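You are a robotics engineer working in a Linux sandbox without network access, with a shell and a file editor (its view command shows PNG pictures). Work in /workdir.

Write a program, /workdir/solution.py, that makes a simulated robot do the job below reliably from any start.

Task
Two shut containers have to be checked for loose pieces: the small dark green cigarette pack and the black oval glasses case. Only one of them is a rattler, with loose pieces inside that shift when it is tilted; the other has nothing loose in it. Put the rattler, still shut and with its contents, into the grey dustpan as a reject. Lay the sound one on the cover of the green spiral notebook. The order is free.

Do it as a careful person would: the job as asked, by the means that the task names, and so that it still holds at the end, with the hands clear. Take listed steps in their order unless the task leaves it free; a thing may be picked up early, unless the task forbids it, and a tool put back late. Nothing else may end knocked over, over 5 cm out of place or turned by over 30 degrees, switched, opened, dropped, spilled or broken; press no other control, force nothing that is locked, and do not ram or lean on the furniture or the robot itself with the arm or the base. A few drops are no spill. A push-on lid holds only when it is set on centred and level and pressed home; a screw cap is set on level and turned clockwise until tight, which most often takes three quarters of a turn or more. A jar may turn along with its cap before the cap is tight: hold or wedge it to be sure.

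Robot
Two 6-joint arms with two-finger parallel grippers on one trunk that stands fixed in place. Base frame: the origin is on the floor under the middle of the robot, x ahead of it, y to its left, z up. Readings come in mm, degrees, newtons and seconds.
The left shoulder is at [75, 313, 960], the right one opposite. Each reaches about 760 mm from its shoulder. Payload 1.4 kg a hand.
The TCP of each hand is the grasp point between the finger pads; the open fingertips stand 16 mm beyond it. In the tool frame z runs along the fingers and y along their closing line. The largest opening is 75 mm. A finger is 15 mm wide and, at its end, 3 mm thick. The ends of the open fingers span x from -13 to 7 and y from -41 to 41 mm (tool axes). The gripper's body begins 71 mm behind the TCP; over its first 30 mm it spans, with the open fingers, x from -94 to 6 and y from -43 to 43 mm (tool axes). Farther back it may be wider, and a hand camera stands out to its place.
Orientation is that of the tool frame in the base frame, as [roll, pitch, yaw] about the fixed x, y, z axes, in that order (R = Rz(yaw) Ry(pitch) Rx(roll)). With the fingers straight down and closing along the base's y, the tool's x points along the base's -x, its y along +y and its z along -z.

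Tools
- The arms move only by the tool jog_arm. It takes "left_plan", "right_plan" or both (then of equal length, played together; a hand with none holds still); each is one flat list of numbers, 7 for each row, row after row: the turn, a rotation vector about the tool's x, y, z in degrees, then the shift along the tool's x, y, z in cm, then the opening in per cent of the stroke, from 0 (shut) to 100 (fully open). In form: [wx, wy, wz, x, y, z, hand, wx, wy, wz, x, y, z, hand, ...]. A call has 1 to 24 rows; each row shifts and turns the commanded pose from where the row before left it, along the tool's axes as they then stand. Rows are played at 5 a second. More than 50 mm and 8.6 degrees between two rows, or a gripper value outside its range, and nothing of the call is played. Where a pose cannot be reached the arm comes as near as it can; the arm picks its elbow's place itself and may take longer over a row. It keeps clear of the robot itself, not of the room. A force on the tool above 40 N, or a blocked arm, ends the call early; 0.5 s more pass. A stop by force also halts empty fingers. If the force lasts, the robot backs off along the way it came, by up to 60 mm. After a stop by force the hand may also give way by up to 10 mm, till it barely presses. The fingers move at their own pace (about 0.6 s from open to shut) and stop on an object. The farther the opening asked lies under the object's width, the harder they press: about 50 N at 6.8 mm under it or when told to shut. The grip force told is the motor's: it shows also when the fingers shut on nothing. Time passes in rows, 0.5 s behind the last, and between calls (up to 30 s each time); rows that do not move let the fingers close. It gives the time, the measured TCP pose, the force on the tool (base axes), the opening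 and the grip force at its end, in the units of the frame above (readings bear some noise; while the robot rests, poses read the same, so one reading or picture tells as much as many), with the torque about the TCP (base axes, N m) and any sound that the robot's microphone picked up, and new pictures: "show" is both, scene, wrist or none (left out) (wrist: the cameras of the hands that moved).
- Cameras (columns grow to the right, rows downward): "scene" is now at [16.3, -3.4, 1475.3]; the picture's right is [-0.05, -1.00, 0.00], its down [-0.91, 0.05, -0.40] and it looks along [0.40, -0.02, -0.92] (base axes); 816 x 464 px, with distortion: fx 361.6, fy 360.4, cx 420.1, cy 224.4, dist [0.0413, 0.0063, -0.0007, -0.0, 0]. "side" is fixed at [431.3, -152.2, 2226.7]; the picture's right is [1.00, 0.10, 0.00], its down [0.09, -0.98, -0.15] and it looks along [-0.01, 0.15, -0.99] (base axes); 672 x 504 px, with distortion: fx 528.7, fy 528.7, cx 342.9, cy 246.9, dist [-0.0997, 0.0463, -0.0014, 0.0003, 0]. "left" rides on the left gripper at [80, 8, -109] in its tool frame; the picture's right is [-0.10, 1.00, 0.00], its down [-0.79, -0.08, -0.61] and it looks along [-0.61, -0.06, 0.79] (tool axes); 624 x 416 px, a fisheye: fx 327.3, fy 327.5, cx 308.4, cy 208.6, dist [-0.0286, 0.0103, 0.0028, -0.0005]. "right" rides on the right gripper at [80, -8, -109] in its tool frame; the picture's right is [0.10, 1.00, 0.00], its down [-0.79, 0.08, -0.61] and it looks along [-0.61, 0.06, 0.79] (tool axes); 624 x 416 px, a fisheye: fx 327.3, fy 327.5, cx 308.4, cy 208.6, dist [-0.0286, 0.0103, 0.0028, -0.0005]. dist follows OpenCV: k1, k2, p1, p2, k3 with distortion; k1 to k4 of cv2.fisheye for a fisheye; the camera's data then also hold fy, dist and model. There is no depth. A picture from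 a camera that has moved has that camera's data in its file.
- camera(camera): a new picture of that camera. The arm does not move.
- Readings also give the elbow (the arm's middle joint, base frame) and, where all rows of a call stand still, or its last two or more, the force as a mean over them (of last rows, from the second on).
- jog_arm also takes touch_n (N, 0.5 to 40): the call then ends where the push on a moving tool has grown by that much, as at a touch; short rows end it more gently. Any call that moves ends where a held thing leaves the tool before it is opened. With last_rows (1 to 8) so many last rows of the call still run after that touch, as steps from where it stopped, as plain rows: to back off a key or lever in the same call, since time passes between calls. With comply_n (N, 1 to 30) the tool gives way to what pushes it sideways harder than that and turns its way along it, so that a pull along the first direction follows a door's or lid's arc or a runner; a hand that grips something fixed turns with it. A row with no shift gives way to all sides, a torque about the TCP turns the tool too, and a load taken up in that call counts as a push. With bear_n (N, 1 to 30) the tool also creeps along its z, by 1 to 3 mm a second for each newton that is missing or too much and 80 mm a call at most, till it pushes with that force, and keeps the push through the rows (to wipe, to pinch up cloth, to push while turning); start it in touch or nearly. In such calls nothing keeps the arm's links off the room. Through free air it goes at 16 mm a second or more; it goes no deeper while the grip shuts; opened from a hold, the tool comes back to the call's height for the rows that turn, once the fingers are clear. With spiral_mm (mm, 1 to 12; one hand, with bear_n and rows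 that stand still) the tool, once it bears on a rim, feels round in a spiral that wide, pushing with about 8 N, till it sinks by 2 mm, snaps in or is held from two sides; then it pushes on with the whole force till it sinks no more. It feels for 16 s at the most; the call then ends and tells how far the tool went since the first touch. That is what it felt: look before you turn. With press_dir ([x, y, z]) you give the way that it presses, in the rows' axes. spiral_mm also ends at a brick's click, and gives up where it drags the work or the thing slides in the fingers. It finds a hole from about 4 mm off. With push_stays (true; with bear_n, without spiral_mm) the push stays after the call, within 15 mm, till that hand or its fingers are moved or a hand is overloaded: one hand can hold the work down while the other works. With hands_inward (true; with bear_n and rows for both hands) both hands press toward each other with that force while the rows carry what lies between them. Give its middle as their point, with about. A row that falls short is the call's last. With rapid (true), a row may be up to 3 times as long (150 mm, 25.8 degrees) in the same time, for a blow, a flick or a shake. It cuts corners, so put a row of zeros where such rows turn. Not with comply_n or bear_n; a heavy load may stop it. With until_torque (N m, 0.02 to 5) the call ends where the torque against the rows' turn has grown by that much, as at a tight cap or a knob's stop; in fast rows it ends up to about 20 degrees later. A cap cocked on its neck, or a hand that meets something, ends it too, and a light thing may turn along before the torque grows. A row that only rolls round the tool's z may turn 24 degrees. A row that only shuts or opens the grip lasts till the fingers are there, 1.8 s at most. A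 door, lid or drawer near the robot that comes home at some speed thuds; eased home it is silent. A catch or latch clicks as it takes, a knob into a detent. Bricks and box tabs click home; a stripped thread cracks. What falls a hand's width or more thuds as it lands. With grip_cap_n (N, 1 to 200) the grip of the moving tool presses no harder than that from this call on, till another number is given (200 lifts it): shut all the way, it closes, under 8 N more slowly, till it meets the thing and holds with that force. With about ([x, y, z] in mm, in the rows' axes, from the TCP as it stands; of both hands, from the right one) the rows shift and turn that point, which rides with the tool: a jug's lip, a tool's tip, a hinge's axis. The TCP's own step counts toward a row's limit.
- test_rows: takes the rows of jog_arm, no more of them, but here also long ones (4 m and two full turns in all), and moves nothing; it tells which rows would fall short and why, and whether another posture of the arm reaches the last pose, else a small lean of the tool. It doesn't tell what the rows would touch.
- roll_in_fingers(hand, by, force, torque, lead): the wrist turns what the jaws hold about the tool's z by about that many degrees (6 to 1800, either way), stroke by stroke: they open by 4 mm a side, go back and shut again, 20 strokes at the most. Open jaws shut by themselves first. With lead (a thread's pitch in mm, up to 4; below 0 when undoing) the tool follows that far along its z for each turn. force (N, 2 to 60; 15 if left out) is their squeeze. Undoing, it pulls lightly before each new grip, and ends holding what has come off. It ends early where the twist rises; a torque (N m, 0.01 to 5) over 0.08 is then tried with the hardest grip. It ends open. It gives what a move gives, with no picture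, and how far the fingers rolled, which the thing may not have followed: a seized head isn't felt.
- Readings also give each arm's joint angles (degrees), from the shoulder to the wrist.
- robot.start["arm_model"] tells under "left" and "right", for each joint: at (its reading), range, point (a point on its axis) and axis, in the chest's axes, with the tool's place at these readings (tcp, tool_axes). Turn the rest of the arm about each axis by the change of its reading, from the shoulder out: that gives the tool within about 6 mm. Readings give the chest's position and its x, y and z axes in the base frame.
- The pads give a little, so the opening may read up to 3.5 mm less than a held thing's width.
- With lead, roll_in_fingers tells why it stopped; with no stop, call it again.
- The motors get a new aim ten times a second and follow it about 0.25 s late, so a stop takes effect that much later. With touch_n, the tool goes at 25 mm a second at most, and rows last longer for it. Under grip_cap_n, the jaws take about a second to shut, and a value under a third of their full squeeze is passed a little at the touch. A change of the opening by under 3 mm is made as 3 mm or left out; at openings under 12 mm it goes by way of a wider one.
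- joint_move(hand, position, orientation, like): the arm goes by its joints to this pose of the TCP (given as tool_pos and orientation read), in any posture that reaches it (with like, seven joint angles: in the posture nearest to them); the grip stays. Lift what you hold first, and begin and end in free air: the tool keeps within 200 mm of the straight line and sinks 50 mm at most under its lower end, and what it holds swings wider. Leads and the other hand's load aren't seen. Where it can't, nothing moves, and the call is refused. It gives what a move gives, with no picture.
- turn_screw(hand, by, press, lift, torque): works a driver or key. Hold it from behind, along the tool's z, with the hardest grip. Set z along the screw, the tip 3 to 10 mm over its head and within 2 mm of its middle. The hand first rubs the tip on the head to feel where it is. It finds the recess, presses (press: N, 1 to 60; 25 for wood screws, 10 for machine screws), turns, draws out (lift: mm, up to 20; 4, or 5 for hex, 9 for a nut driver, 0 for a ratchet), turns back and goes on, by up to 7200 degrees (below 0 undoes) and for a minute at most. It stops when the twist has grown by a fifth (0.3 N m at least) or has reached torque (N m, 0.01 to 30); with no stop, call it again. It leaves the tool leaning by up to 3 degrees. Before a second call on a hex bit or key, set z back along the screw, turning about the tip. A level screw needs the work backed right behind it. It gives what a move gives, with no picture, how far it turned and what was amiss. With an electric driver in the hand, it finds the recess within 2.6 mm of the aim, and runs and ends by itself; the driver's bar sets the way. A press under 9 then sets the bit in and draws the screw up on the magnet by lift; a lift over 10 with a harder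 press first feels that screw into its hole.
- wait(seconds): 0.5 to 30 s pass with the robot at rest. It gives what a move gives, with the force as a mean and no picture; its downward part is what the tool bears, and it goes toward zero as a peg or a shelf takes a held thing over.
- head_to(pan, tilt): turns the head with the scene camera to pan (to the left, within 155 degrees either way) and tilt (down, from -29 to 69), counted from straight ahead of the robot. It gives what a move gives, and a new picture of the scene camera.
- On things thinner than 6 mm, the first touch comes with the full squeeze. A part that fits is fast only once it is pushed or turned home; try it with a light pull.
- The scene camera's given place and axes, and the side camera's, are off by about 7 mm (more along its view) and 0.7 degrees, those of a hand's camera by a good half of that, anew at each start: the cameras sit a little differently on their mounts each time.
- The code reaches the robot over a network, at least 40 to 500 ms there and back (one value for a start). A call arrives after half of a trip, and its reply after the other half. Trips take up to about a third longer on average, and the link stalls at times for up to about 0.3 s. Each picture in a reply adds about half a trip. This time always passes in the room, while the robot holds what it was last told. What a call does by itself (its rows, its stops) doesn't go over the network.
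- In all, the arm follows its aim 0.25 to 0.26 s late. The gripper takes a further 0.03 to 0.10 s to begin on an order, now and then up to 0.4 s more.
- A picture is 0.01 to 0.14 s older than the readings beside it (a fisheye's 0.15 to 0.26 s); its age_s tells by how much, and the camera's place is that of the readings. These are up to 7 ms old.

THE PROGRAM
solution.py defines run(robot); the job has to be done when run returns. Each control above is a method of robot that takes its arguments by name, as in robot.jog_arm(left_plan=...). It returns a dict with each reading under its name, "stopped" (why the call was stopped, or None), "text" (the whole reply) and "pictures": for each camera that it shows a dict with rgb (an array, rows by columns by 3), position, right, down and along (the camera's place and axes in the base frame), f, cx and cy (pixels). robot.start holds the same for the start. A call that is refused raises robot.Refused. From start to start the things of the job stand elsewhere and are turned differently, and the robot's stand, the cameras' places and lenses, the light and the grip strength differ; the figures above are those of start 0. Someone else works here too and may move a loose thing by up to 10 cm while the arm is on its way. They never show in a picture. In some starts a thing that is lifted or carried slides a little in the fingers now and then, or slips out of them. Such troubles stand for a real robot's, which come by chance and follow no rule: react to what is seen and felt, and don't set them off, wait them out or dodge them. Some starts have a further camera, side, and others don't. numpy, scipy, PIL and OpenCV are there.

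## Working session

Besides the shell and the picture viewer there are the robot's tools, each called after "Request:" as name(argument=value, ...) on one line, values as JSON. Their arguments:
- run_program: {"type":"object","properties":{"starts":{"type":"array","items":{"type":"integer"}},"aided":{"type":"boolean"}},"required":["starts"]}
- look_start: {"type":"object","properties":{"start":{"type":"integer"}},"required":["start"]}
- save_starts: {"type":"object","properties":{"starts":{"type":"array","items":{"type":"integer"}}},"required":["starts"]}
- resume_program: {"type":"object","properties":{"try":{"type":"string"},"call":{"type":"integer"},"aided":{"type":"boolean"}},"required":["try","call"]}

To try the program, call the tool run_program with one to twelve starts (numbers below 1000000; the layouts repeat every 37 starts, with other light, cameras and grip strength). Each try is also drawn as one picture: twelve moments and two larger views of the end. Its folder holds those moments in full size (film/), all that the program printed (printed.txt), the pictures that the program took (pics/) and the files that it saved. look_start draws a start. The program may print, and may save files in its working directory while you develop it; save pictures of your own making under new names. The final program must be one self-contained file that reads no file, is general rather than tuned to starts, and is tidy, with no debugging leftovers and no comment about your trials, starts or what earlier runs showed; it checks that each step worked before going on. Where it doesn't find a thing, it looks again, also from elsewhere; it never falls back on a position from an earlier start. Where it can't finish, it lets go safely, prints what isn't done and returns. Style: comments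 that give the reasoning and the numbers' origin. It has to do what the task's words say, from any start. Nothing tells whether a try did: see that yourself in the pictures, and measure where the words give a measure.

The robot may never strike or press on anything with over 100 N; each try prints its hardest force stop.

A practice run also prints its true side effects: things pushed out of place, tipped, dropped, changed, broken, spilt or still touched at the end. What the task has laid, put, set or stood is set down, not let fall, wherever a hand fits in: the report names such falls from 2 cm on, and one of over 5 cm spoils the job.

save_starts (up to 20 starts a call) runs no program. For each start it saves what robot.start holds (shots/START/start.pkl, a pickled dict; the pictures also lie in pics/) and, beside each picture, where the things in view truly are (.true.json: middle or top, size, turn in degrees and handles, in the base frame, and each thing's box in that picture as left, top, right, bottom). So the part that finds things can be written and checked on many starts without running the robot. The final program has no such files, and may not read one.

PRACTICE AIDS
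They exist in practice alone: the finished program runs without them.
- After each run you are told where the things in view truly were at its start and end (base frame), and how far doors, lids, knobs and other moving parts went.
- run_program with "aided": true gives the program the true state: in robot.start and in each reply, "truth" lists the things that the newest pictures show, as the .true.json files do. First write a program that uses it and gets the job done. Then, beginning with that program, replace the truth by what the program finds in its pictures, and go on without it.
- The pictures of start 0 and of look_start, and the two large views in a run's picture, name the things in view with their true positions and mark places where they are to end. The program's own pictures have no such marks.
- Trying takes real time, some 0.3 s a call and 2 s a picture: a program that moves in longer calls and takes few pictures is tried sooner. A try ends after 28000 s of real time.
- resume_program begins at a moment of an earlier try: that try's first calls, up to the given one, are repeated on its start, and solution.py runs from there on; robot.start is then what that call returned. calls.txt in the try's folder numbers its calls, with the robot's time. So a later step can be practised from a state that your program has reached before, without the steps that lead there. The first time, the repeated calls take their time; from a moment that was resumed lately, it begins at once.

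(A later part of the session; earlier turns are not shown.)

```bash
cd /workdir; cat src/c_vision.py src/d_arm.py
```

```text
# ------------------------------------------------------------------------------------ vision

class View:
    """A picture with its camera's geometry and a mask of the pixels that can be used."""

    def __init__(self, picture):
        self.place = np.array(picture['position'], float)
        u, _, v = np.linalg.svd(np.array([picture['right'], picture['down'], picture['along']], float))
        self.axes = u @ v
        self.focal = np.array([picture['f'], picture.get('fy', picture['f'])])
        self.centre = np.array([picture['cx'], picture['cy']])
        self.dist = np.array(picture.get('dist', np.zeros(5)), float)
        self.fisheye = picture.get('model') == 'fisheye'
        # Logarithms make edges equally strong in bright and dim light; the 6 calms the grain of black.
        rgb = np.asarray(picture['rgb'], np.float32)
        self.log = np.log(cv2.GaussianBlur(rgb, (0, 0), 0.6) + 6)
        red, green, blue = np.moveaxis(self.log, 2, 0)
        dark = -self.log.max(axis=2)
        # Most of the room is light grey, which gives its brightness and the camera's colour cast. The
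        # greens looked for are far from red but may lean to blue.
        cast = np.clip(np.median(green - red), -0.2, 0.15)
        self.features = np.dstack([dark - np.percentile(dark, 30), np.minimum(green - red - cast, green - blue + 0.25)])
        dark, green = np.moveaxis(self.features, 2, 0)
        self.paint = np.clip(np.dstack([(dark - 0.45) / 0.3, (green - 0.05) / 0.1,
                                        np.minimum((0.8 - dark) / 0.3, (0.25 - green) / 0.1)]), 0, 1)
        self.usable = np.zeros(rgb.shape[:2], np.uint8)
        self.usable[2:-2, 2:-2] = 1
        if self.fisheye:        # the corners beyond 64 degrees are black
            v, u = np.indices(self.usable.shape)
            self.usable[np.hypot(u - self.centre[0], v - self.centre[1]) > 1.03 * self.focal[0]] = 0

    def pixels(self, points):
        q = (np.asarray(points, float) - self.place) @ self.axes.T
        k = self.dist
        if self.fisheye:
            r = np.maximum(np.hypot(q[..., 0], q[..., 1]), 1e-9)
            t = np.arctan2(r, q[..., 2])
            xy = q[..., :2] * (t * np.polyval([k[3], k[2], k[1], k[0], 1], np.minimum(t * t, 1.5)) / r)[..., None]
        else:
            x, y = (q[..., i] / np.maximum(q[..., 2], 1.0) for i in (0, 1))
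            r2 = np.minimum(x * x + y * y, 3.0)     # the lens model holds only inside the picture
            g = np.polyval([k[4], k[1], k[0], 1], r2)
            xy = np.stack([x * g + 2 * k[2] * x * y + k[3] * (r2 + 2 * x * x),
                           y * g + 2 * k[3] * x * y + k[2] * (r2 + 2 * y * y)], axis=-1)
        return np.clip(xy * self.focal + self.centre, -5000, 5000)

    def sample(self, image, pixels):
        """The image's values at a 2-D array of pixels, and whether each of them can be used."""
        u, v = (np.ascontiguousarray(pixels[..., i], np.float32) for i in (0, 1))
        return (cv2.remap(image, u, v, cv2.INTER_LINEAR, borderMode=cv2.BORDER_REPLICATE),
                cv2.remap(self.usable, u, v, cv2.INTER_NEAREST) > 0)

    def hide(self, points, margin=4):
        """Mask whatever lies behind the convex hull of these points."""
        hull = cv2.convexHull(np.round(self.pixels(points)).astype(np.int32))
        cv2.fillConvexPoly(self.usable, hull, 0)
        cv2.polylines(self.usable, [hull], True, 0, 2 * margin)


def cut(lines, spacing):
    """Cut polylines into short pieces: their starts, their ends and their sort of edge."""
    starts, ends, sorts = [], [], []
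    for line, sort in lines:
        points = along(line, 2 + int(np.linalg.norm(np.diff(line, axis=0), axis=1).sum() / spacing))
        starts.append(points[:-1])
        ends.append(points[1:])
        sorts += [sort] * (len(points) - 1)
    return np.vstack(starts), np.vstack(ends), np.array(sorts)


def edges_of(kind, eye, pieces):
    """The edges that a thing shows to a camera at `eye`, both in the thing's own frame."""
    lines = list(kind.lines)
    if kind.hull is not None:
        sight = -eye / np.linalg.norm(eye)
        right = np.cross(sight, [1.0, 0.0, 0.0])
        right /= np.linalg.norm(right)
        q = (kind.hull - eye) @ np.array([right, np.cross(right, sight), sight]).T
        rim = cv2.convexHull((1000 * q[:, :2] / q[:, 2:]).astype(np.float32), returnPoints=False).ravel()
        lines.append((kind.hull[np.r_[rim, rim[0]]], DARK))
    return cut(lines, 2 * (kind.size[0] + kind.size[1]) / pieces)


def fit_edges(view, edges, project, spread, reaches):
    """Adjust parameters until a model's edges lie on the picture's.

    edges(p) gives the model's pieces of edge, project(p, points) their pixels. The parameters start
    at zero and are held there with the standard deviations `spread`. Each round looks for edges as
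    many pixels to either side as `reaches` says. Returns the parameters, the share of the model's
    edges that is in view, and the share of those that the picture confirms.
    """
    spread = np.asarray(spread, float)
    p = np.zeros(len(spread))
    for reach in reaches:
        starts, ends, sorts = edges(p)
        middles = (starts + ends) / 2
        at = project(p, middles)
        run = project(p, ends) - project(p, starts)
        normal = run[:, ::-1] * [1, -1] / np.maximum(np.linalg.norm(run, axis=1), 1e-6)[:, None]
        # A step is the difference of the means to both sides. They are wide in the early rounds, so
        # that print and the case's thin strap hardly count. All is sampled in half pixels.
        band = max(4, min(int(1.4 * reach), 20))
        steps = np.arange(-2 * reach, 2 * reach + 1) / 2
        across = (np.arange(-2 * reach - band, 2 * reach + band) + 0.5) / 2
        profile, usable = view.sample(view.features, at[:, None] + across[:, None] * normal[:, None])
        profile = np.where((sorts == GREEN)[:, None], profile[..., 1], profile[..., 0])
        sums = np.cumsum(np.pad(profile, ((0, 0), (1, 0))), axis=1)
        rise = (sums[:, 2 * band:] - 2 * sums[:, band:-band] + sums[:, :-2 * band]) / band
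        rise *= usable[:, 2 * band - 1:] & usable[:, :1 - 2 * band]
        rise[sorts == ANY] = np.abs(rise[sorts == ANY])
        best = np.argmax(rise * np.exp(-0.5 * (steps / (reach + 2)) ** 2), axis=1)
        rows = np.arange(len(best))
        peak = np.clip(rise - 0.6 * rise[rows, best][:, None], 0, None) * (np.abs(steps - steps[best][:, None]) <= 2)
        offset = peak @ steps / np.maximum(peak.sum(axis=1), 1e-9)
        seen = usable[:, usable.shape[1] // 2]
        found = seen & (rise[rows, best] > 0.1)         # about three times the grain
        slope = np.stack([((project(p + 0.01 * step, middles) - at) * normal).sum(axis=1) / 0.01
                          for step in np.diag(spread)], axis=1)
        change = np.zeros(len(p))
        for scale in np.geomspace(reach, max(reach / 5, 0.7), 6):
            # Stray edges (shadows, print, the case's strap) fade as the scale shrinks. Neighbouring
            # pieces err alike, so each counts as uncertain by three times the scale.
            weight = found / (1 + ((offset - slope @ change) / scale) ** 2) ** 2 / (3 * scale) ** 2
            change = np.linalg.solve(slope.T * weight @ slope + np.eye(len(p)), slope.T * weight @ offset - p / spread)
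        p = p + change * spread
    confirmed = found & (np.abs(offset - slope @ change) < 1.6)
    return p, seen.mean(), confirmed.sum() / max(seen.sum(), 1)


@dataclass(frozen=True, eq=False)
class Sighting:
    thing: Thing
    tilt: np.ndarray        # rotation from the camera's reported axes to its true ones
    seen: float             # share of its edges that is in view
    quality: float          # share of those that is confirmed; halved if its colours are wrong


def refine(view, thing, pivot=None, reaches=(6, 4, 3, 3)):
    """Fit a thing that lies level near this guess.

    Its height is fitted too, by its size in the picture. With a pivot (the TCP,
    for a hand's camera) so is the hand's tilt, as the hand lies up to 6 degrees from its reading.
    """
    def decode(p):
        tilt = np.eye(3) if pivot is None else Rotation.from_rotvec([p[4], p[5], 0]).as_matrix()
        return replace(thing, place=thing.place + p[:3], yaw=thing.yaw + p[3]), tilt

    def frame(p):
        moved, tilt = decode(p)
        return moved.frame if pivot is None else pose(pivot - tilt.T @ pivot, tilt.T) @ moved.frame

    spread = [30, 30, 10, 0.3] + ([] if pivot is None else [rad(3), rad(3)])
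    p, seen, confirmed = fit_edges(
        view, lambda p: edges_of(thing.kind, apply(np.linalg.inv(frame(p)), view.place), 120),
        lambda p, points: view.pixels(apply(frame(p), points)), spread, reaches)
    colours = [1.0]
    for spots, colour in thing.kind.spots():
        paint, usable = view.sample(view.paint, view.pixels(apply(frame(p), spots))[None])
        if usable.any():        # print, glare or a thing on top may cover up to 40 % of a patch
            colours.append(paint[..., colour][usable].mean() / 0.6)
    return Sighting(*decode(p), seen, confirmed * (1 + min(colours)) / 2)


class Plan:
    """A picture laid flat on a level plane: a square of cells, rows along x and columns along y."""

    def __init__(self, view, middle, radius, cell):
        self.cell = cell
        ticks = np.arange(-radius, radius + cell, cell)
        self.places = np.asarray(middle, float) + np.stack(
            [*np.meshgrid(ticks, ticks, indexing='ij'), np.zeros((len(ticks),) * 2)], axis=-1)
        self.pixels = view.pixels(self.places)


def candidates(view, kind, middle, radius, count):
    """The likeliest poses of a thing within a radius: its edges are slid and turned over the plan."""
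    cell, step = (3.0, rad(9)) if kind.size[0] < 100 else (5.0, rad(4))
    pad = int((0.5 * np.hypot(*kind.size[:2]) + 60) / cell)
    plan = Plan(view, middle + kind.level * UP, radius + pad * cell, cell)
    features, usable = view.sample(cv2.GaussianBlur(view.features, (0, 0), 1.5 if view.fisheye else 0.4), plan.pixels)
    features = cv2.GaussianBlur(features, (0, 0), 1.0)
    usable = cv2.erode(usable.astype(np.uint8), np.ones((3, 3)))
    slopes = [[np.float32(usable * g) for g in np.gradient(features[..., k])] for k in (0, 1)]
    paint = cv2.GaussianBlur(view.sample(view.paint, plan.pixels)[0] * usable[..., None], (0, 0), 1.0)
    matches = {}

    def match(sort, sector):
        """How well each cell suits an edge that faces this way; capped, so no one edge rules."""
        if (sort, sector) not in matches:
            gx, gy = slopes[int(sort == GREEN)]
            c, s = np.float32(np.cos(sector * np.pi / 18)), np.float32(np.sin(sector * np.pi / 18))
            across, aslant = gx * c + gy * s, np.abs(gy * c - gx * s)
            fit = (0.5 * np.abs(across) if sort == ANY else across) - 0.5 * aslant
            matches[sort, sector] = np.clip(fit / 0.12, 0, 1)
        return matches[sort, sector]

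    side = len(usable) - 2 * pad
    best, best_yaw = np.zeros((side, side), np.float32), np.zeros((side, side))
    for yaw in np.arange(0, 2 * np.pi if kind.two_ended else np.pi, step):
        frame = Thing(kind, middle, yaw).frame
        starts, ends, sorts = edges_of(kind, apply(np.linalg.inv(frame), view.place), 28)
        rays = apply(frame, np.stack([starts, ends])) - view.place
        flat = view.place + rays * (middle[2] + kind.level - view.place[2]) / rays[..., 2:] - middle
        score = np.zeros_like(best)
        for start, end, sort in zip(*flat, sorts):
            i, j = pad + np.clip(np.round((start + end)[:2] / 2 / cell).astype(int), -pad, pad)
            score += match(sort, int(round(bearing(end - start) * 18 / np.pi + 9)) % 36)[i:i + side, j:j + side]
        colours = [sum(paint[i:i + side, j:j + side, colour] for i, j in
                       pad + np.round((apply(frame, spots) - middle)[:, :2] / cell).astype(int)) / len(spots)
                   for spots, colour in kind.spots()]
        score *= (1 + np.minimum(np.min(colours, axis=0) / 0.6, 1)) / len(sorts)
        best_yaw[score > best] = yaw
        best = np.maximum(best, score)
    best *= np.linalg.norm((plan.places - middle)[pad:-pad, pad:-pad, :2], axis=2) < radius
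    found = []
    for _ in range(count):
        i, j = np.unravel_index(np.argmax(best), best.shape)
        found.append(Thing(kind, plan.places[i + pad, j + pad] - kind.level * UP, best_yaw[i, j]))
        cv2.circle(best, (int(j), int(i)), int(kind.size[1] / 3 / cell), 0, -1)
    return found


def rank(sighting):
    return sighting.quality * min(1, sighting.seen + 0.4)


def find_from_afar(view, kind, middle, radius):
    """The best sighting of a thing around `middle`, on a support of that height."""
    guesses = candidates(view, kind, middle, radius, 6)
    if kind.size[0] < 100:      # the pack's silhouette depends much on where it lies, so look again around each
        guesses = [candidates(view, kind, guess.place, 25, 1)[0] for guess in guesses]
    if kind.two_ended:
        guesses += [replace(guess, yaw=guess.yaw + np.pi) for guess in guesses]
    best = max((refine(view, guess) for guess in guesses), key=rank)
    # From so far, size tells the height poorly: slide the thing along the line of sight to its support.
    sight = best.thing.place - view.place
    return replace(best, thing=replace(best.thing, place=view.place + sight * (middle[2] - view.place[2]) / sight[2]))


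def find_from_hand(view, expected, pivot):
    """The best sighting of a thing near where it is expected, or up to 130 mm off if it was moved."""
    kind, reaches = expected.kind, (18, 12, 8, 5, 3, 3)
    guesses = [expected] + candidates(view, kind, expected.place, 130, 3)
    if kind.two_ended:
        guesses += [replace(guess, yaw=guess.yaw + np.pi) for guess in guesses[1:]]
    best = max((refine(view, guess, pivot, reaches) for guess in guesses), key=rank)
    # A fit may have caught on a shadow or on the strap, so try again from a little to each side.
    again = [replace(best.thing, place=apply(best.thing.frame, step) * [1, 1, 0] + expected.place * UP)
             for step in ([0, 0, 0], [12, 0, 0], [-12, 0, 0], [0, 5, 0], [0, -5, 0])]
    if kind.glossy:
        again += [replace(guess, kind=replace(kind, hull=kind.hull[kind.hull[:, 2] > 0])) for guess in again]
    best = max([best] + [refine(view, guess, pivot, reaches[1:]) for guess in again], key=rank)
    return replace(best, thing=replace(best.thing, kind=kind))


def fit_mount(view, tool):
    """Where the open fingers truly are in a hand camera's picture.

    The camera sits some 3 mm off on its mount, half of what the case leaves free beside each finger.
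    Returns the shift, in the tool's axes, and the share of the fingers' outline that was confirmed.
    """
    outline = np.array([[6.5, 58.5, -45], [6.5, 49.5, -24], [6.5, 45, -12], [6.5, 42.5, 0], [6.5, 40.5, 12],
                        [6, 39, 17], [0, 38, 17], [-6, 37.5, 13], [-13, 37.5, 6], [-25, 37.5, -12], [-40, 37.5, -35]])
    edges = cut([(outline, DARK), (outline[::-1] * [1, -1, 1], DARK)], 2.0)
    shift, _, confirmed = fit_edges(view, lambda p: edges, lambda p, points: view.pixels(apply(tool, points + p)),
                                    [4, 4, 4], (24, 14, 9, 5, 3, 3))
    return shift, confirmed


def hide_hand(view, tool, width):
    """Mask the fingers and the gripper's body in its own camera's picture."""
    for side in (1, -1):
        for part in ([[7, 0, 17], [7, 4, 14], [-13, 0, 8], [7, 8, -14], [-27, 0, -14]],
                     [[7, 8, -14], [-27, 0, -14], [7, 27, -54], [7, 27, -68], [-65, 0, -68]]):
            view.hide(apply(tool, (np.array(part) + [0, width / 2, 0]) * [1, side, 1]))
    view.hide(apply(tool, [[6, y, z] for y in range(-60, 61, 20) for z in (-62, -100)]))


# -------------------------------------------------------------------------------------- arms

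class Trouble(Exception):
    """A step did not work. The job goes on from a fresh look."""


class Reach:
    """Kinematics of one arm. Lengths and limits are those of robot.start['arm_model'].

    The joints are: swivel, shoulder, elbow, wrist pitch, wrist yaw and roll.
    """
    OFFSET, UPPER, FORE, BEND, WRIST = 20.0, 264.0, 252.3, rad(13.76), 74.0
    TCP = np.array([44.0, 0.0, 166.3])      # from the last two joints, in the tool's axes
    # 5 degrees inside the limits. The elbow stays 22 degrees short of straight: nearer to it, the
    # joints' friction is reckoned as a force of over 40 N and stops the arm.
    LOW, HIGH = rad([-100, -83, 36, -83, -83, -113]), rad([100, 113, 170, 83, 83, 113])

    def __init__(self, side):
        self.side = side
        self.outward = 1 if side == 'left' else -1
        self.root = np.array([60.0, 300.0 * self.outward, 960.0])

    def links(self, q):
        """The places of shoulder, elbow, wrist and last joints, and the tool's pose."""
        swivel = turn(2, q[0])
        joints = [self.root + swivel[:, 0] * self.OFFSET]
        for length, pitch in ((self.UPPER, q[1]), (self.FORE, q[1] + q[2] - self.BEND), (self.WRIST, sum(q[1:4]))):
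            joints.append(joints[-1] + swivel @ [np.sin(pitch), 0, np.cos(pitch)] * length)
        axes = swivel @ turn(1, sum(q[1:4])) @ turn(0, q[4]) @ turn(2, q[5])
        return joints, pose(joints[-1] + axes @ self.TCP, axes)

    def angles(self, tool):
        """Joint angles for a pose, elbow up. Out of reach, the elbow comes out straight."""
        x, y, z = tool[:3, 3] - tool[:3, :3] @ self.TCP - self.root
        swivel = np.arctan2(y, x)
        axes = turn(2, -swivel) @ tool[:3, :3]
        pitch = np.arctan2(axes[0, 2], axes[2, 2]) % (2 * np.pi)
        out, up = np.hypot(x, y) - self.OFFSET - self.WRIST * np.sin(pitch), z - self.WRIST * np.cos(pitch)
        bend = np.arccos(np.clip((out ** 2 + up ** 2 - self.UPPER ** 2 - self.FORE ** 2)
                                 / (2 * self.UPPER * self.FORE), -1, 1))
        shoulder = np.arctan2(out, up) - np.arctan2(self.FORE * np.sin(bend), self.UPPER + self.FORE * np.cos(bend))
        elbow = bend + self.BEND
        return np.array([swivel, shoulder, elbow, pitch - shoulder - elbow,
                         -np.arcsin(np.clip(axes[1, 2], -1, 1)), np.arctan2(axes[1, 0], axes[1, 1])])

    def slack(self, tool):
        """How far the tightest joint is from its limit; below zero the pose is out of reach."""
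        q = self.angles(tool)
        return min((q - self.LOW).min(), (self.HIGH - q).min())

    def inward(self, place):
        """Level direction from a place toward the arm's root."""
        return (self.root - place) * [1, 1, 0] / apart(self.root, place)

    def within_reach(self, tool):
        """The pose, drawn toward the robot as far as the elbow needs it."""
        while self.angles(tool)[2] < self.LOW[2] and apart(tool[:3, 3], self.root) > 200:
            tool = shifted(tool, 4 * self.inward(tool[:3, 3]))
        return tool


def facing(heading, lean, roll=0.0):
    """Axes of a hand that points down, leans toward `heading` and is then rolled.

    Without a roll its camera hangs on the underside, so it can lean 45 degrees at most at the desk.
    """
    return turn(2, heading) @ turn(1, np.pi - lean) @ turn(2, roll)


def hand_points(width):
    """Points all over a hand with that opening, in the tool's axes: the fingers' first."""
    fingers = [[x, side * (width / 2 + y), z] for side in (1, -1) for x, y, z in (
        (6, 2, 17), (-6, 2, 13), (7, 8, -12), (-25, 5, -12), (7, 16, -33), (7, 27, -55), (-50, 15, -55))]
    body = [[x, y, z] for x in range(-94, 7, 25) for y in (-43, 0, 43) for z in (-71, -101)]
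    camera = [[x, y, z] for x in (68, 98) for y in (-22, 22) for z in (-102, -130)]
    wrist = [[x, y, -166] for x in (-80, -8) for y in (-36, 36)]
    return np.array(fingers + body + camera + wrist, float)


class Arm(Reach):
    """One arm, with its last readings, its commanded pose and what its camera has taught it."""

    def __init__(self, robot, side):
        super().__init__(side)
        self.robot = robot
        self.readings = robot.start
        self.aim = self.tool            # the commanded pose, from which the rows count
        self.opening = 75.0             # as commanded
        self.load = None                # the kind of thing that is held,
        self.grip = None                # the tool's pose in that thing's frame,
        self.source = None              # and the thing as it lay before
        self.sounds = 0                 # calls in which the microphone picked something up
        self.offset = np.zeros(3)       # from a place as the head sees it to the same in this arm's readings
        self.mount, self.mount_quality = np.zeros(3), 0.0
        self.fit_camera()

    def read(self, name):
        return self.readings[f'{self.side}_{name}']

    @property
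    def tool(self):
        return pose(self.read('tool_pos'), Rotation.from_euler('xyz', self.read('orientation'), degrees=True).as_matrix())

    def holds(self, kind):
        # The pads give by up to 3.5 mm; a thing that is caught askew reads wider.
        return -6 < self.read('width') - kind.size[1] < 5

    def play(self, path, show=False, **options):
        """Go through these poses, one to a row."""
        for first in range(0, len(path), 24):
            rows = []
            for target in path[first:first + 24]:
                step = np.linalg.inv(self.aim) @ target
                rows += [*Rotation.from_matrix(step[:3, :3]).as_rotvec(degrees=True), *step[:3, 3] / 10,
                         self.opening / 0.75]
                self.aim = target
            if show and first + 24 >= len(path):
                options['show'] = 'wrist'
            try:
                self.readings = self.robot.jog_arm(**{f'{self.side}_plan': [float(v) for v in rows]}, **options)
            except self.robot.Refused as refusal:
                self.aim = self.tool
                raise Trouble(f'a move of the {self.side} arm was refused: {refusal}') from refusal
            self.sounds += bool(self.readings.get('heard'))
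            problem = self.readings['stopped']
            if problem:         # a stop also takes the robot's own command back to about where the tool is
                self.aim = self.tool
            if self.load and not self.holds(self.load):
                problem, self.load = f'the {self.load.name} is no longer in the fingers', None
            if problem:
                raise Trouble(f'{self.side} arm: {problem}')

    def line(self, aim, pace=20, rest=0, **options):
        """Straight to a commanded pose, by `pace` mm and 6 degrees a row at most, then `rest` rows at rest."""
        start = self.aim
        shift = aim[:3, 3] - start[:3, 3]
        spin = Rotation.from_matrix(start[:3, :3].T @ aim[:3, :3]).as_rotvec()
        count = 1 + int(max(np.linalg.norm(shift) / pace, np.linalg.norm(spin) / rad(6)))
        self.play([pose(start[:3, 3] + shift * part, start[:3, :3] @ Rotation.from_rotvec(spin * part).as_matrix())
                   for part in np.arange(1, count + 1) / count] + [aim] * rest, **options)

    def move(self, target, **options):
        """Straight to a nearby pose, counted from where the tool is.

        The soft arm trails its command by up to 15 mm. So the next step of an approach makes up for
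        what the one before left over.
        """
        tool = self.tool
        self.line(self.within_reach(pose(self.aim[:3, 3] + target[:3, 3] - tool[:3, 3],
                                         target[:3, :3] @ tool[:3, :3].T @ self.aim[:3, :3])), **options)

    def rise(self, height, **options):
        """Straight up, drawing in where the arm is stretched out."""
        self.line(self.within_reach(shifted(self.aim, height * UP)), **options)

    def swing(self, *targets, rest=0, **options):
        """Long moves through free air, by the joints so that none meets its limit; slower with a load."""
        longest, widest = (50, rad(11)) if self.load else (70, rad(14))
        path = [self.aim]
        for target in map(self.within_reach, targets):
            start = path[-1]
            first, last = self.angles(start), self.angles(target)
            for count in range(1, 100):
                leg = []
                for part in np.arange(1, count + 1) / count:
                    tool = self.links(first + (last - first) * part)[1]
                    sag = start[2, 3] + (target[2, 3] - start[2, 3]) * part - tool[2, 3]
                    leg.append(shifted(tool, max(sag, 0) * UP))
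                if all(np.linalg.norm(b[:3, 3] - a[:3, 3]) < longest
                       and Rotation.from_matrix(a[:3, :3].T @ b[:3, :3]).magnitude() < widest
                       for a, b in zip([start] + leg, leg)):
                    break
            path += leg + [leg[-1]]         # fast rows would cut the corner without this rest
        self.play(path[1:] + [path[-1]] * rest, rapid=True, **options)

    def park(self):
        """Fold the arm out to its side, high above the desk and out of the head's view of it."""
        self.opening = 75.0
        parked = self.links(rad([72 * self.outward, 10, 88, 80, 0, 0]))[1]
        if not np.allclose(self.aim, parked, atol=0.01):
            self.swing(parked)

    def learn_offset(self, change):
        self.offset = np.clip(self.offset + change, -45, 45)

    def fit_camera(self):
        """Keep the best fit of the open fingers; a dark background spoils some."""
        if self.read('width') > 73:
            mount, quality = fit_mount(View(self.readings['pictures'][self.side]), self.tool)
            if quality > max(self.mount_quality, 0.6):
                self.mount, self.mount_quality = mount, quality

    def hide_in(self, view):
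        """Mask this arm and its load in another camera's picture. Its links are about 110 mm thick."""
        joints, tool = self.links(self.angles(self.tool))
        cube = np.array([[x, y, z] for x in (-55, 55) for y in (-55, 55) for z in (-55, 55)])
        for a, b in zip(joints, joints[1:]):
            view.hide(np.vstack([a + cube, b + cube]), 2)
        view.hide(apply(tool, hand_points(self.read('width'))))
        if self.load:
            view.hide(apply(tool @ np.linalg.inv(self.grip), self.load.hull))

    def view(self):
        """The picture that came with the last move, with the hand masked."""
        self.fit_camera()
        view = View(self.readings['pictures'][self.side])
        view.place -= self.tool[:3, :3] @ self.mount
        hide_hand(view, self.tool, self.read('width'))
        return view
```

```bash
cd /workdir; cat src/e_plan.py src/f_hand.py
```

```text
# ---------------------------------------------------------------------------------- planning
# Choices are weighed by costs. A cost of 1 is a small drawback, and infinity rules a choice out.

TILT = rad(60)                          # loose things slide at 45 degrees at the latest
DEPTH = 20.0                            # height of the TCP over the foot of a thing that it grips
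TIP = np.array([1.0, 0.0, 17.0])        # the end of the shut fingers, in the tool's axes


def gap(points, things):
    """The least room between these points and the things; below zero a point is inside one."""
    least = np.inf
    for thing in things:
        x, y, z = ((points - thing.place) @ turn(2, thing.yaw)).T
        for x0, x1, y0, y1, top in thing.kind.blocks:
            least = min(least, np.max([x0 - x, x - x1, y0 - y, y - y1, z - top], axis=0).min())
    return least


def footprint(thing):
    """Points along a container's outline; the case's round ends count as cut off by 5 mm."""
    x, y = np.array(thing.kind.size[:2]) / 2 - (5 if thing.kind is CASE else 0)
    return apply(thing.frame, along(rectangle(-x, x, y, 0), 25))


def margin(points, goal):
    """How far these points lie inside the goal's bed; below zero one sticks out."""
    x0, x1, half_width, _ = goal.kind.bed
    x, y, _ = apply(np.linalg.inv(goal.frame), points).T
    return np.min([x - x0, x1 - x, half_width - np.abs(y)])


def strain(arm, thing, grip, things):
    """Cost of holding a thing where it lies.

    The head's places are off by about 20 mm, so 25 mm of room and 20 degrees in each joint should be spare.
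    """
    tool = thing.frame @ grip
    slack = arm.slack(tool)
    if slack < 0:
        return np.inf
    higher = [other for other in things if other.place[2] + other.kind.size[2] > thing.place[2] + 3]
    room = gap(apply(tool, hand_points(thing.kind.span)), higher)
    return np.inf if room < -3 else max(1 - slack / rad(20), 0) * 3 + max(1 - room / 25, 0) ** 2 * 6


def grips(kind):
    """Ways to hold a container across its width: (cost, the tool's pose in its frame).

    Leaning out adds reach, and so does holding it nearer to one end. The grip is deep, so that the
    thing can slide a long way before it falls: the TCP is 20 mm up, which leaves 3 mm under the tips.
    """
    return [((lean / 25) ** 2 + max(lean - 35, 0) / 5 + (shift / 11) ** 2,
             pose(turn(2, end) @ [-shift, 0, DEPTH], facing(end, rad(lean))))
            for end in (0, np.pi) for lean in (0, 10, 20, 28, 35, 40, 45) for shift in (0, 15, 28)
            if shift < kind.size[0] / 5]


def holds_on(arm, thing, things):
    """The grips that this arm can take on a thing where it lies, with their costs."""
    found = [(cost + strain(arm, thing, grip, things), grip) for cost, grip in grips(thing.kind)]
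    return [(cost, grip) for cost, grip in found if cost < np.inf]


def berths_on(goal, kind):
    """Places for a container on or in its goal: (cost, the container there), the best first."""
    x0, x1, half_width, height = goal.kind.bed
    found = []
    for x in np.array([-36, -18, 0, 18, 36]) + (x0 + x1) / 2:
        for y in np.linspace(-0.6, 0.6, 7) * half_width:
            for yaw in rad(np.arange(0, 360, 15)):
                berth = Thing(kind, apply(goal.frame, [x, y, height]), goal.yaw + yaw)
                room = margin(footprint(berth), goal)
                if room > -8:
                    found.append((max(1 - room / 50, 0) ** 2 * 12 + np.hypot(x - (x0 + x1) / 2, y) / 60, berth))
    return sorted(found, key=lambda entry: entry[0])


def best_berth(arm, grip, berths, things):
    """The cheapest of these berths for a thing held with this grip: (cost, berth)."""
    best = np.inf, None
    for cost, berth in berths:
        if cost >= best[0]:
            break
        cost += strain(arm, berth, grip, things)
        if cost < best[0]:
            best = cost, berth
    return best


def free_spots(view, ground, things):
    """Places on the bare desk with their free radius. `ground` are places where things have lain.

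    The floor is as grey as the desk, so only the area between those places counts.
    """
    cell = 5.0
    plan = Plan(view, np.array([480.0, 0.0, DESK]), 320, cell)
    log, usable = view.sample(view.log, plan.pixels)
    light = view.sample(view.paint, plan.pixels)[0][..., LIGHT]
    # Edges of things are steeper than 4 % a cell; the arms' soft shadows are not.
    steep = np.hypot(*np.gradient(cv2.GaussianBlur(log, (0, 0), 0.8), axis=(0, 1))).max(axis=2) > 0.04
    bare = usable & (light > 0.5) & ~steep
    for thing in things:        # the dustpan's floor looks like the desk, too
        bare &= (np.abs((plan.places - thing.place) @ turn(2, thing.yaw))[..., :2] > np.array(thing.kind.size[:2]) / 2).any(axis=2)
    room = cell * cv2.distanceTransform(np.uint8(bare), cv2.DIST_L2, 5)
    hull = cv2.convexHull(np.array(ground, np.float32)[:, :2].copy())
    return [(place, radius) for place, radius in zip(plan.places[::4, ::4].reshape(-1, 3), room[::4, ::4].ravel())
            if radius > 35 and cv2.pointPolygonTest(hull, (float(place[0]), float(place[1])), True) > -radius / 2]


def relay_berths(giver, taker, kind, spots, berths, things):
    """Places on the desk from which the other arm can take a container on to one of these berths."""
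    onward = [(cost + best_berth(taker, grip, berths, things)[0], grip) for cost, grip in grips(kind)]
    onward = [(cost, grip) for cost, grip in onward if cost < np.inf]
    needed = np.hypot(*kind.size[:2]) / 2 + 30

    def cramped(radius):
        return max(1 - radius / needed, 0) ** 2 * 40

    def far(place):     # beyond 480 mm a hand has to lean out
        return sum(max(apart(place, arm.root) - 480, 0) for arm in (taker, giver)) / 40

    found = []
    for place, radius in sorted(spots, key=lambda spot: cramped(spot[1]) + far(spot[0]))[:10]:
        for yaw in rad(np.arange(0, 180, 15)):
            berth = Thing(kind, place, yaw)
            if gap(footprint(berth), things) > 12:
                cost = cramped(radius) + min([np.inf] + [
                    cost + strain(taker, berth, grip, things) for cost, grip in onward])
                found += [(cost, berth), (cost, replace(berth, yaw=yaw + np.pi))]
    return sorted(found, key=lambda entry: entry[0])


def pushing_pose(arm, tip, roll, tilt):
    """The steepest pose in which the shut fingers, coming from the arm's root, reach this place.

    Rolled on its side the hand can lean by 65 degrees before its body is as low as its tips.
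    """
    for lean in rad(np.arange(25, 66, 2)):
        axes = tilt.T @ facing(bearing(tip - arm.root), lean, roll)
        tool = pose(tip - axes @ TIP, axes)
        if arm.slack(tool) > (rad(8) if lean < rad(58) else 0):
            return tool
    return None


def best_stroke(arm, pack, things, tilt):
    """A push with the shut fingers that brings the pack nearer: the tool's poses along it.

    The fingers slide on the pack's top, so they go down behind it, or as far behind as they reach,
    and push through its middle. Friction lets that push be turned inward by 30 degrees.
    """
    inward = arm.inward(pack.place)
    best = 0, None
    for angle in rad(np.arange(-100, 101, 10)):
        outward = turn(2, angle) @ -inward
        # The fingertips keep 14 mm from the pack's outline: their half width and the arm's error.
        start = pack.place + outward / np.max(np.abs(outward @ turn(2, pack.yaw))[:2] / (np.array(pack.kind.size[:2]) / 2 + 14))
        way = turn(2, np.sign(angle) * max(abs(angle) - rad(30), 0)) @ inward
        # The pack turns as it goes and slips off a push from the side sooner. 530 mm out, any grip reaches it.
        length = 14 + np.clip(apart(pack.place, arm.root) - 530, 30, 45 + 35 * max(np.cos(angle), 0))
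        if gap(footprint(replace(pack, place=pack.place + way * length)), things) < 5:
            continue
        # From the side, the fingers push with their straight edge, which is on the camera's side.
        for roll in (-np.pi / 2, np.pi / 2) if abs(angle) < rad(35) else (-np.sign(angle) * np.pi / 2,):
            path = [pushing_pose(arm, start + 5 * UP + way * part * length, roll, tilt) for part in (0, 0.5, 1)]
            if all(tool is not None for tool in path):
                room = min(gap(apply(tool, hand_points(0)), things) for tool in path)
                gain = (2 + np.cos(angle)) * (way @ inward) * np.clip(room / 20, 0, 1)
                if gain > best[0]:
                    best = gain, path
    return best[1]


def tilted(arm, spot, heading, angle):
    """The tool's pose with its load tilted lengthwise above a spot, as low as both stay clear."""
    axes = turn(2, heading) @ arm.grip[:3, :3] @ turn(1, angle)
    points = np.vstack([hand_points(arm.load.size[1]), apply(np.linalg.inv(arm.grip), arm.load.hull)])
    return pose([*spot[:2], DESK + CARRY + 5 - (points @ axes[2]).min()], axes)


def tilting_poses(arm, spot):
    """Poses near a spot with the load level, tilted one way and tilted the other.

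    The wrist can't tilt both ways in one place, so each pose has a place and a heading of its own.
    """
    steps = [np.array([x, y, 0]) for x in range(-150, 151, 50) for y in range(-150, 151, 50)]
    choices = []
    for angle in (0, TILT, -TILT):
        poses = [tilted(arm, spot, heading, angle) for heading in rad(np.arange(0, 360, 15))]
        choices.append([(np.linalg.norm(step) / 100, arm.angles(shifted(tool, step)), shifted(tool, step))
                        for tool in poses for step in steps if arm.slack(shifted(tool, step)) > rad(3 if angle else 10)])
    if not all(choices):
        raise Trouble(f'the {arm.side} arm has no room to tilt the {arm.load.name}')
    costs, angles = ([np.array([choice[k] for choice in some]) for some in choices] for k in (0, 1))
    # Each tilted pose should be near the level one in its joints, and that near the present pose.
    ways = [costs[k] + np.linalg.norm(angles[0][:, None] - angles[k], axis=2) for k in (1, 2)]
    total = costs[0] + sum(way.min(axis=1) for way in ways) + np.linalg.norm(angles[0] - arm.angles(arm.aim), axis=1) / 4
    level = np.argmin(total)
    return choices[0][level][2], choices[1][ways[0][level].argmin()][2], choices[2][ways[1][level].argmin()][2]
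# ---------------------------------------------------------------------------------- handling

SHIFT = 0.06        # N m; the least change of torque that stands out from the readings' noise of 0.02
SINK = 7.0          # a load that has slid this far toward the fingertips has used up half of its hold


def look_at(arm, thing):
    """Find a thing in the picture that came with the arm's last move: (it, the hand's true tilt)."""
    sighting = find_from_hand(arm.view(), thing, arm.tool[:3, 3])
    if rank(sighting) < 0.5:
        raise Trouble(f'the {arm.side} hand does not see the {thing.kind.name} where it was')
    if abs(wrap(sighting.thing.yaw - thing.yaw)) > np.pi / 2:       # keep the same end in front
        return replace(sighting.thing, yaw=sighting.thing.yaw + np.pi), sighting.tilt
    return sighting.thing, sighting.tilt


def moved(a, b, distance, degrees):
    return apart(a.place, b.place) > distance or abs(wrap(2 * (a.yaw - b.yaw))) / 2 > rad(degrees)


def pull_in(arm, pack, things):
    """Draw the pack toward the robot with one stroke of the shut fingers."""
    # Look from above where the stroke would begin, or from as near to that as the arm gets.
    path = best_stroke(arm, pack, things, np.eye(3)) or [
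        pose(pack.place, facing(bearing(pack.place - arm.root), rad(60), np.pi / 2))]
    arm.opening = 0
    arm.swing(shifted(path[0], 80 * UP), show=True)
    found, tilt = look_at(arm, pack)
    if moved(found, pack, 50, 25):
        raise Trouble('the pack has been moved')
    arm.learn_offset(found.place - pack.place)
    pack, things = found, [replace(thing, place=thing.place + found.place - pack.place) for thing in things]
    path = best_stroke(arm, pack, things, tilt)
    if path is None:
        raise Trouble('the fingertips reach no side of the pack')
    arm.swing(shifted(path[0], 38 * UP), show=True)
    found, _ = look_at(arm, pack)
    if moved(found, pack, 15, 12):
        raise Trouble('the pack has been moved')
    path = [shifted(tool, found.place - pack.place) for tool in path]
    # Behind the pack the fingers come to rest on its far edge; the soft arm then presses with about 5 N.
    arm.move(path[0], pace=10)
    lag = np.clip(path[0][2, 3] - arm.tool[2, 3], -8, 8) + arm.aim[2, 3] - path[0][2, 3]
    for tool in path[1:]:
        arm.line(shifted(tool, lag * UP), pace=10)
    arm.rise(CARRY + 40)


def pick_up(arm, thing, grip):
    """Close in on a container, looking on the way, grip it and lift it."""
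    kind, tilt = thing.kind, np.eye(3)

    def backed(distance):
        tool = thing.frame @ grip
        axes = tilt.T @ tool[:3, :3]
        return pose(tool[:3, 3] - distance * axes[:, 2], axes)

    def off(distance):
        """How far the hand is from there: across the thing, and in height."""
        error = arm.tool[:3, 3] - backed(distance)[:3, 3]
        return abs(error @ thing.frame[:3, 1]), error[2]

    arm.opening = 75
    arm.swing(shifted(backed(110), backed(0)[:3, 0] * 15), show=True)
    found, tilt = look_at(arm, thing)
    if moved(found, thing, 60, 25):
        raise Trouble(f'the {kind.name} has been moved')
    arm.learn_offset(found.place - thing.place)
    thing = found
    if arm.slack(backed(0)) < -rad(3):
        raise Trouble(f'the {kind.name} lies farther away than it seemed')
    # Someone may move it until the last moment, so look twice more; 28 mm back the tips are just above it.
    arm.opening = kind.span
    for distance in (60, 28):
        arm.move(backed(distance), rest=1, show=True)
        found, tilt = look_at(arm, thing)
        if moved(found, thing, 18, 12):
            raise Trouble(f'the {kind.name} has been moved')
        thing = found
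    for _ in range(3):          # of the room beside each finger, use up a third at most
        if off(28)[0] > (kind.span - kind.size[1]) / 6:
            arm.move(backed(28))
    arm.move(backed(0), pace=8, show=True)
    if off(0)[1] > 2.5:
        arm.move(backed(0))
    if off(0)[1] > 9:
        raise Trouble(f'the fingers did not get down beside the {kind.name}')
    arm.opening = 0
    arm.play([arm.aim] * 3, grip_cap_n=kind.squeeze)
    if not arm.holds(kind):
        raise Trouble(f'the fingers did not get a square hold on the {kind.name}')
    arm.load, arm.grip, arm.source = kind, np.linalg.inv(thing.frame) @ arm.tool, thing
    arm.rise(CARRY + 15, pace=25)


def has_sunk(arm):
    """Find the level load in the last picture, note where it now sits and tell if it is about to fall."""
    view, tool = arm.view(), arm.tool
    frame = tool @ np.linalg.inv(arm.grip)
    guesses = [Thing(arm.load, apply(frame, step), bearing(frame[:3, 0]))
               for step in ([0, 0, 0], [0, 0, -8], [10, 0, -3], [-10, 0, -3])]
    sighting = max((refine(view, guess, tool[:3, 3], (12, 8, 5, 3, 3)) for guess in guesses), key=rank)
    if rank(sighting) > 0.45:
        arm.grip = pose(apply(np.linalg.inv(sighting.thing.frame), tool[:3, 3]) * [1, 0, 1], arm.grip[:3, :3])
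    return arm.grip[2, 3] > DEPTH + 2 + SINK


def signs_of_loose_pieces(arm, spot):
    """Tilt the load to each end in turn. Above 1 it rattles; None means that it needs a new grip first.

    Loose pieces may be heard, and they stay at the end that was down last, which shows in the torque
    about the fingers' closing line once the container is level again.
    """
    level, *ends = tilting_poses(arm, spot)
    # Friction adds 0.03 N m against each joint's last motion, so they all come to rest from the same side.
    beside = arm.links(arm.angles(level) + rad([3, -5, 4, 4, 4, 4]))[1]
    arm.swing(level, show=True)
    arm.sounds, shifts = 0, []
    while not shifts or (len(shifts) < 5 and (abs(np.mean(shifts)) > SHIFT / 2 or arm.sounds == 1)):
        torques = []
        for end in ends:
            if has_sunk(arm):
                return None
            arm.swing(end, beside, level, rest=1, show=True)
            torques.append(np.dot(arm.read('moment'), arm.tool[:3, 1]))
        shifts.append(torques[0] - torques[1])
    return max(abs(np.mean(shifts)) / SHIFT, arm.sounds / 1.5)      # a single sound may come from elsewhere


def lower(arm, berth):
    """Lower the load onto a berth until the arm stalls, and ease the push again.

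    The force reading is mostly friction, but a touch shows plainly as a hand that stops sinking. A
    load that has turned in the fingers touches early, with one end; pressing on lays it flat.
    Returns how far above the berth's height the load has come to rest.
    """
    target, stalls = berth.frame @ arm.grip, 0
    for _ in range(14):
        height = arm.tool[2, 3]
        arm.move(shifted(arm.tool, -9 * UP) if stalls else pose([*target[:2, 3], height - 9], target[:3, :3]))
        stalls = stalls + 1 if height - arm.tool[2, 3] < 3.5 else 0
        if stalls >= (2 if height - target[2, 3] < 12 else 3):
            arm.rise(9 * stalls - 6)
            return arm.tool[2, 3] - target[2, 3]
        if height - target[2, 3] < -35:
            break
    raise Trouble(f'nothing bears the {berth.kind.name} at its place')


def let_go(arm):
    arm.opening, arm.load = arm.load.span, None
    arm.play([arm.aim] * 2)
    arm.rise(CARRY + 20)
```

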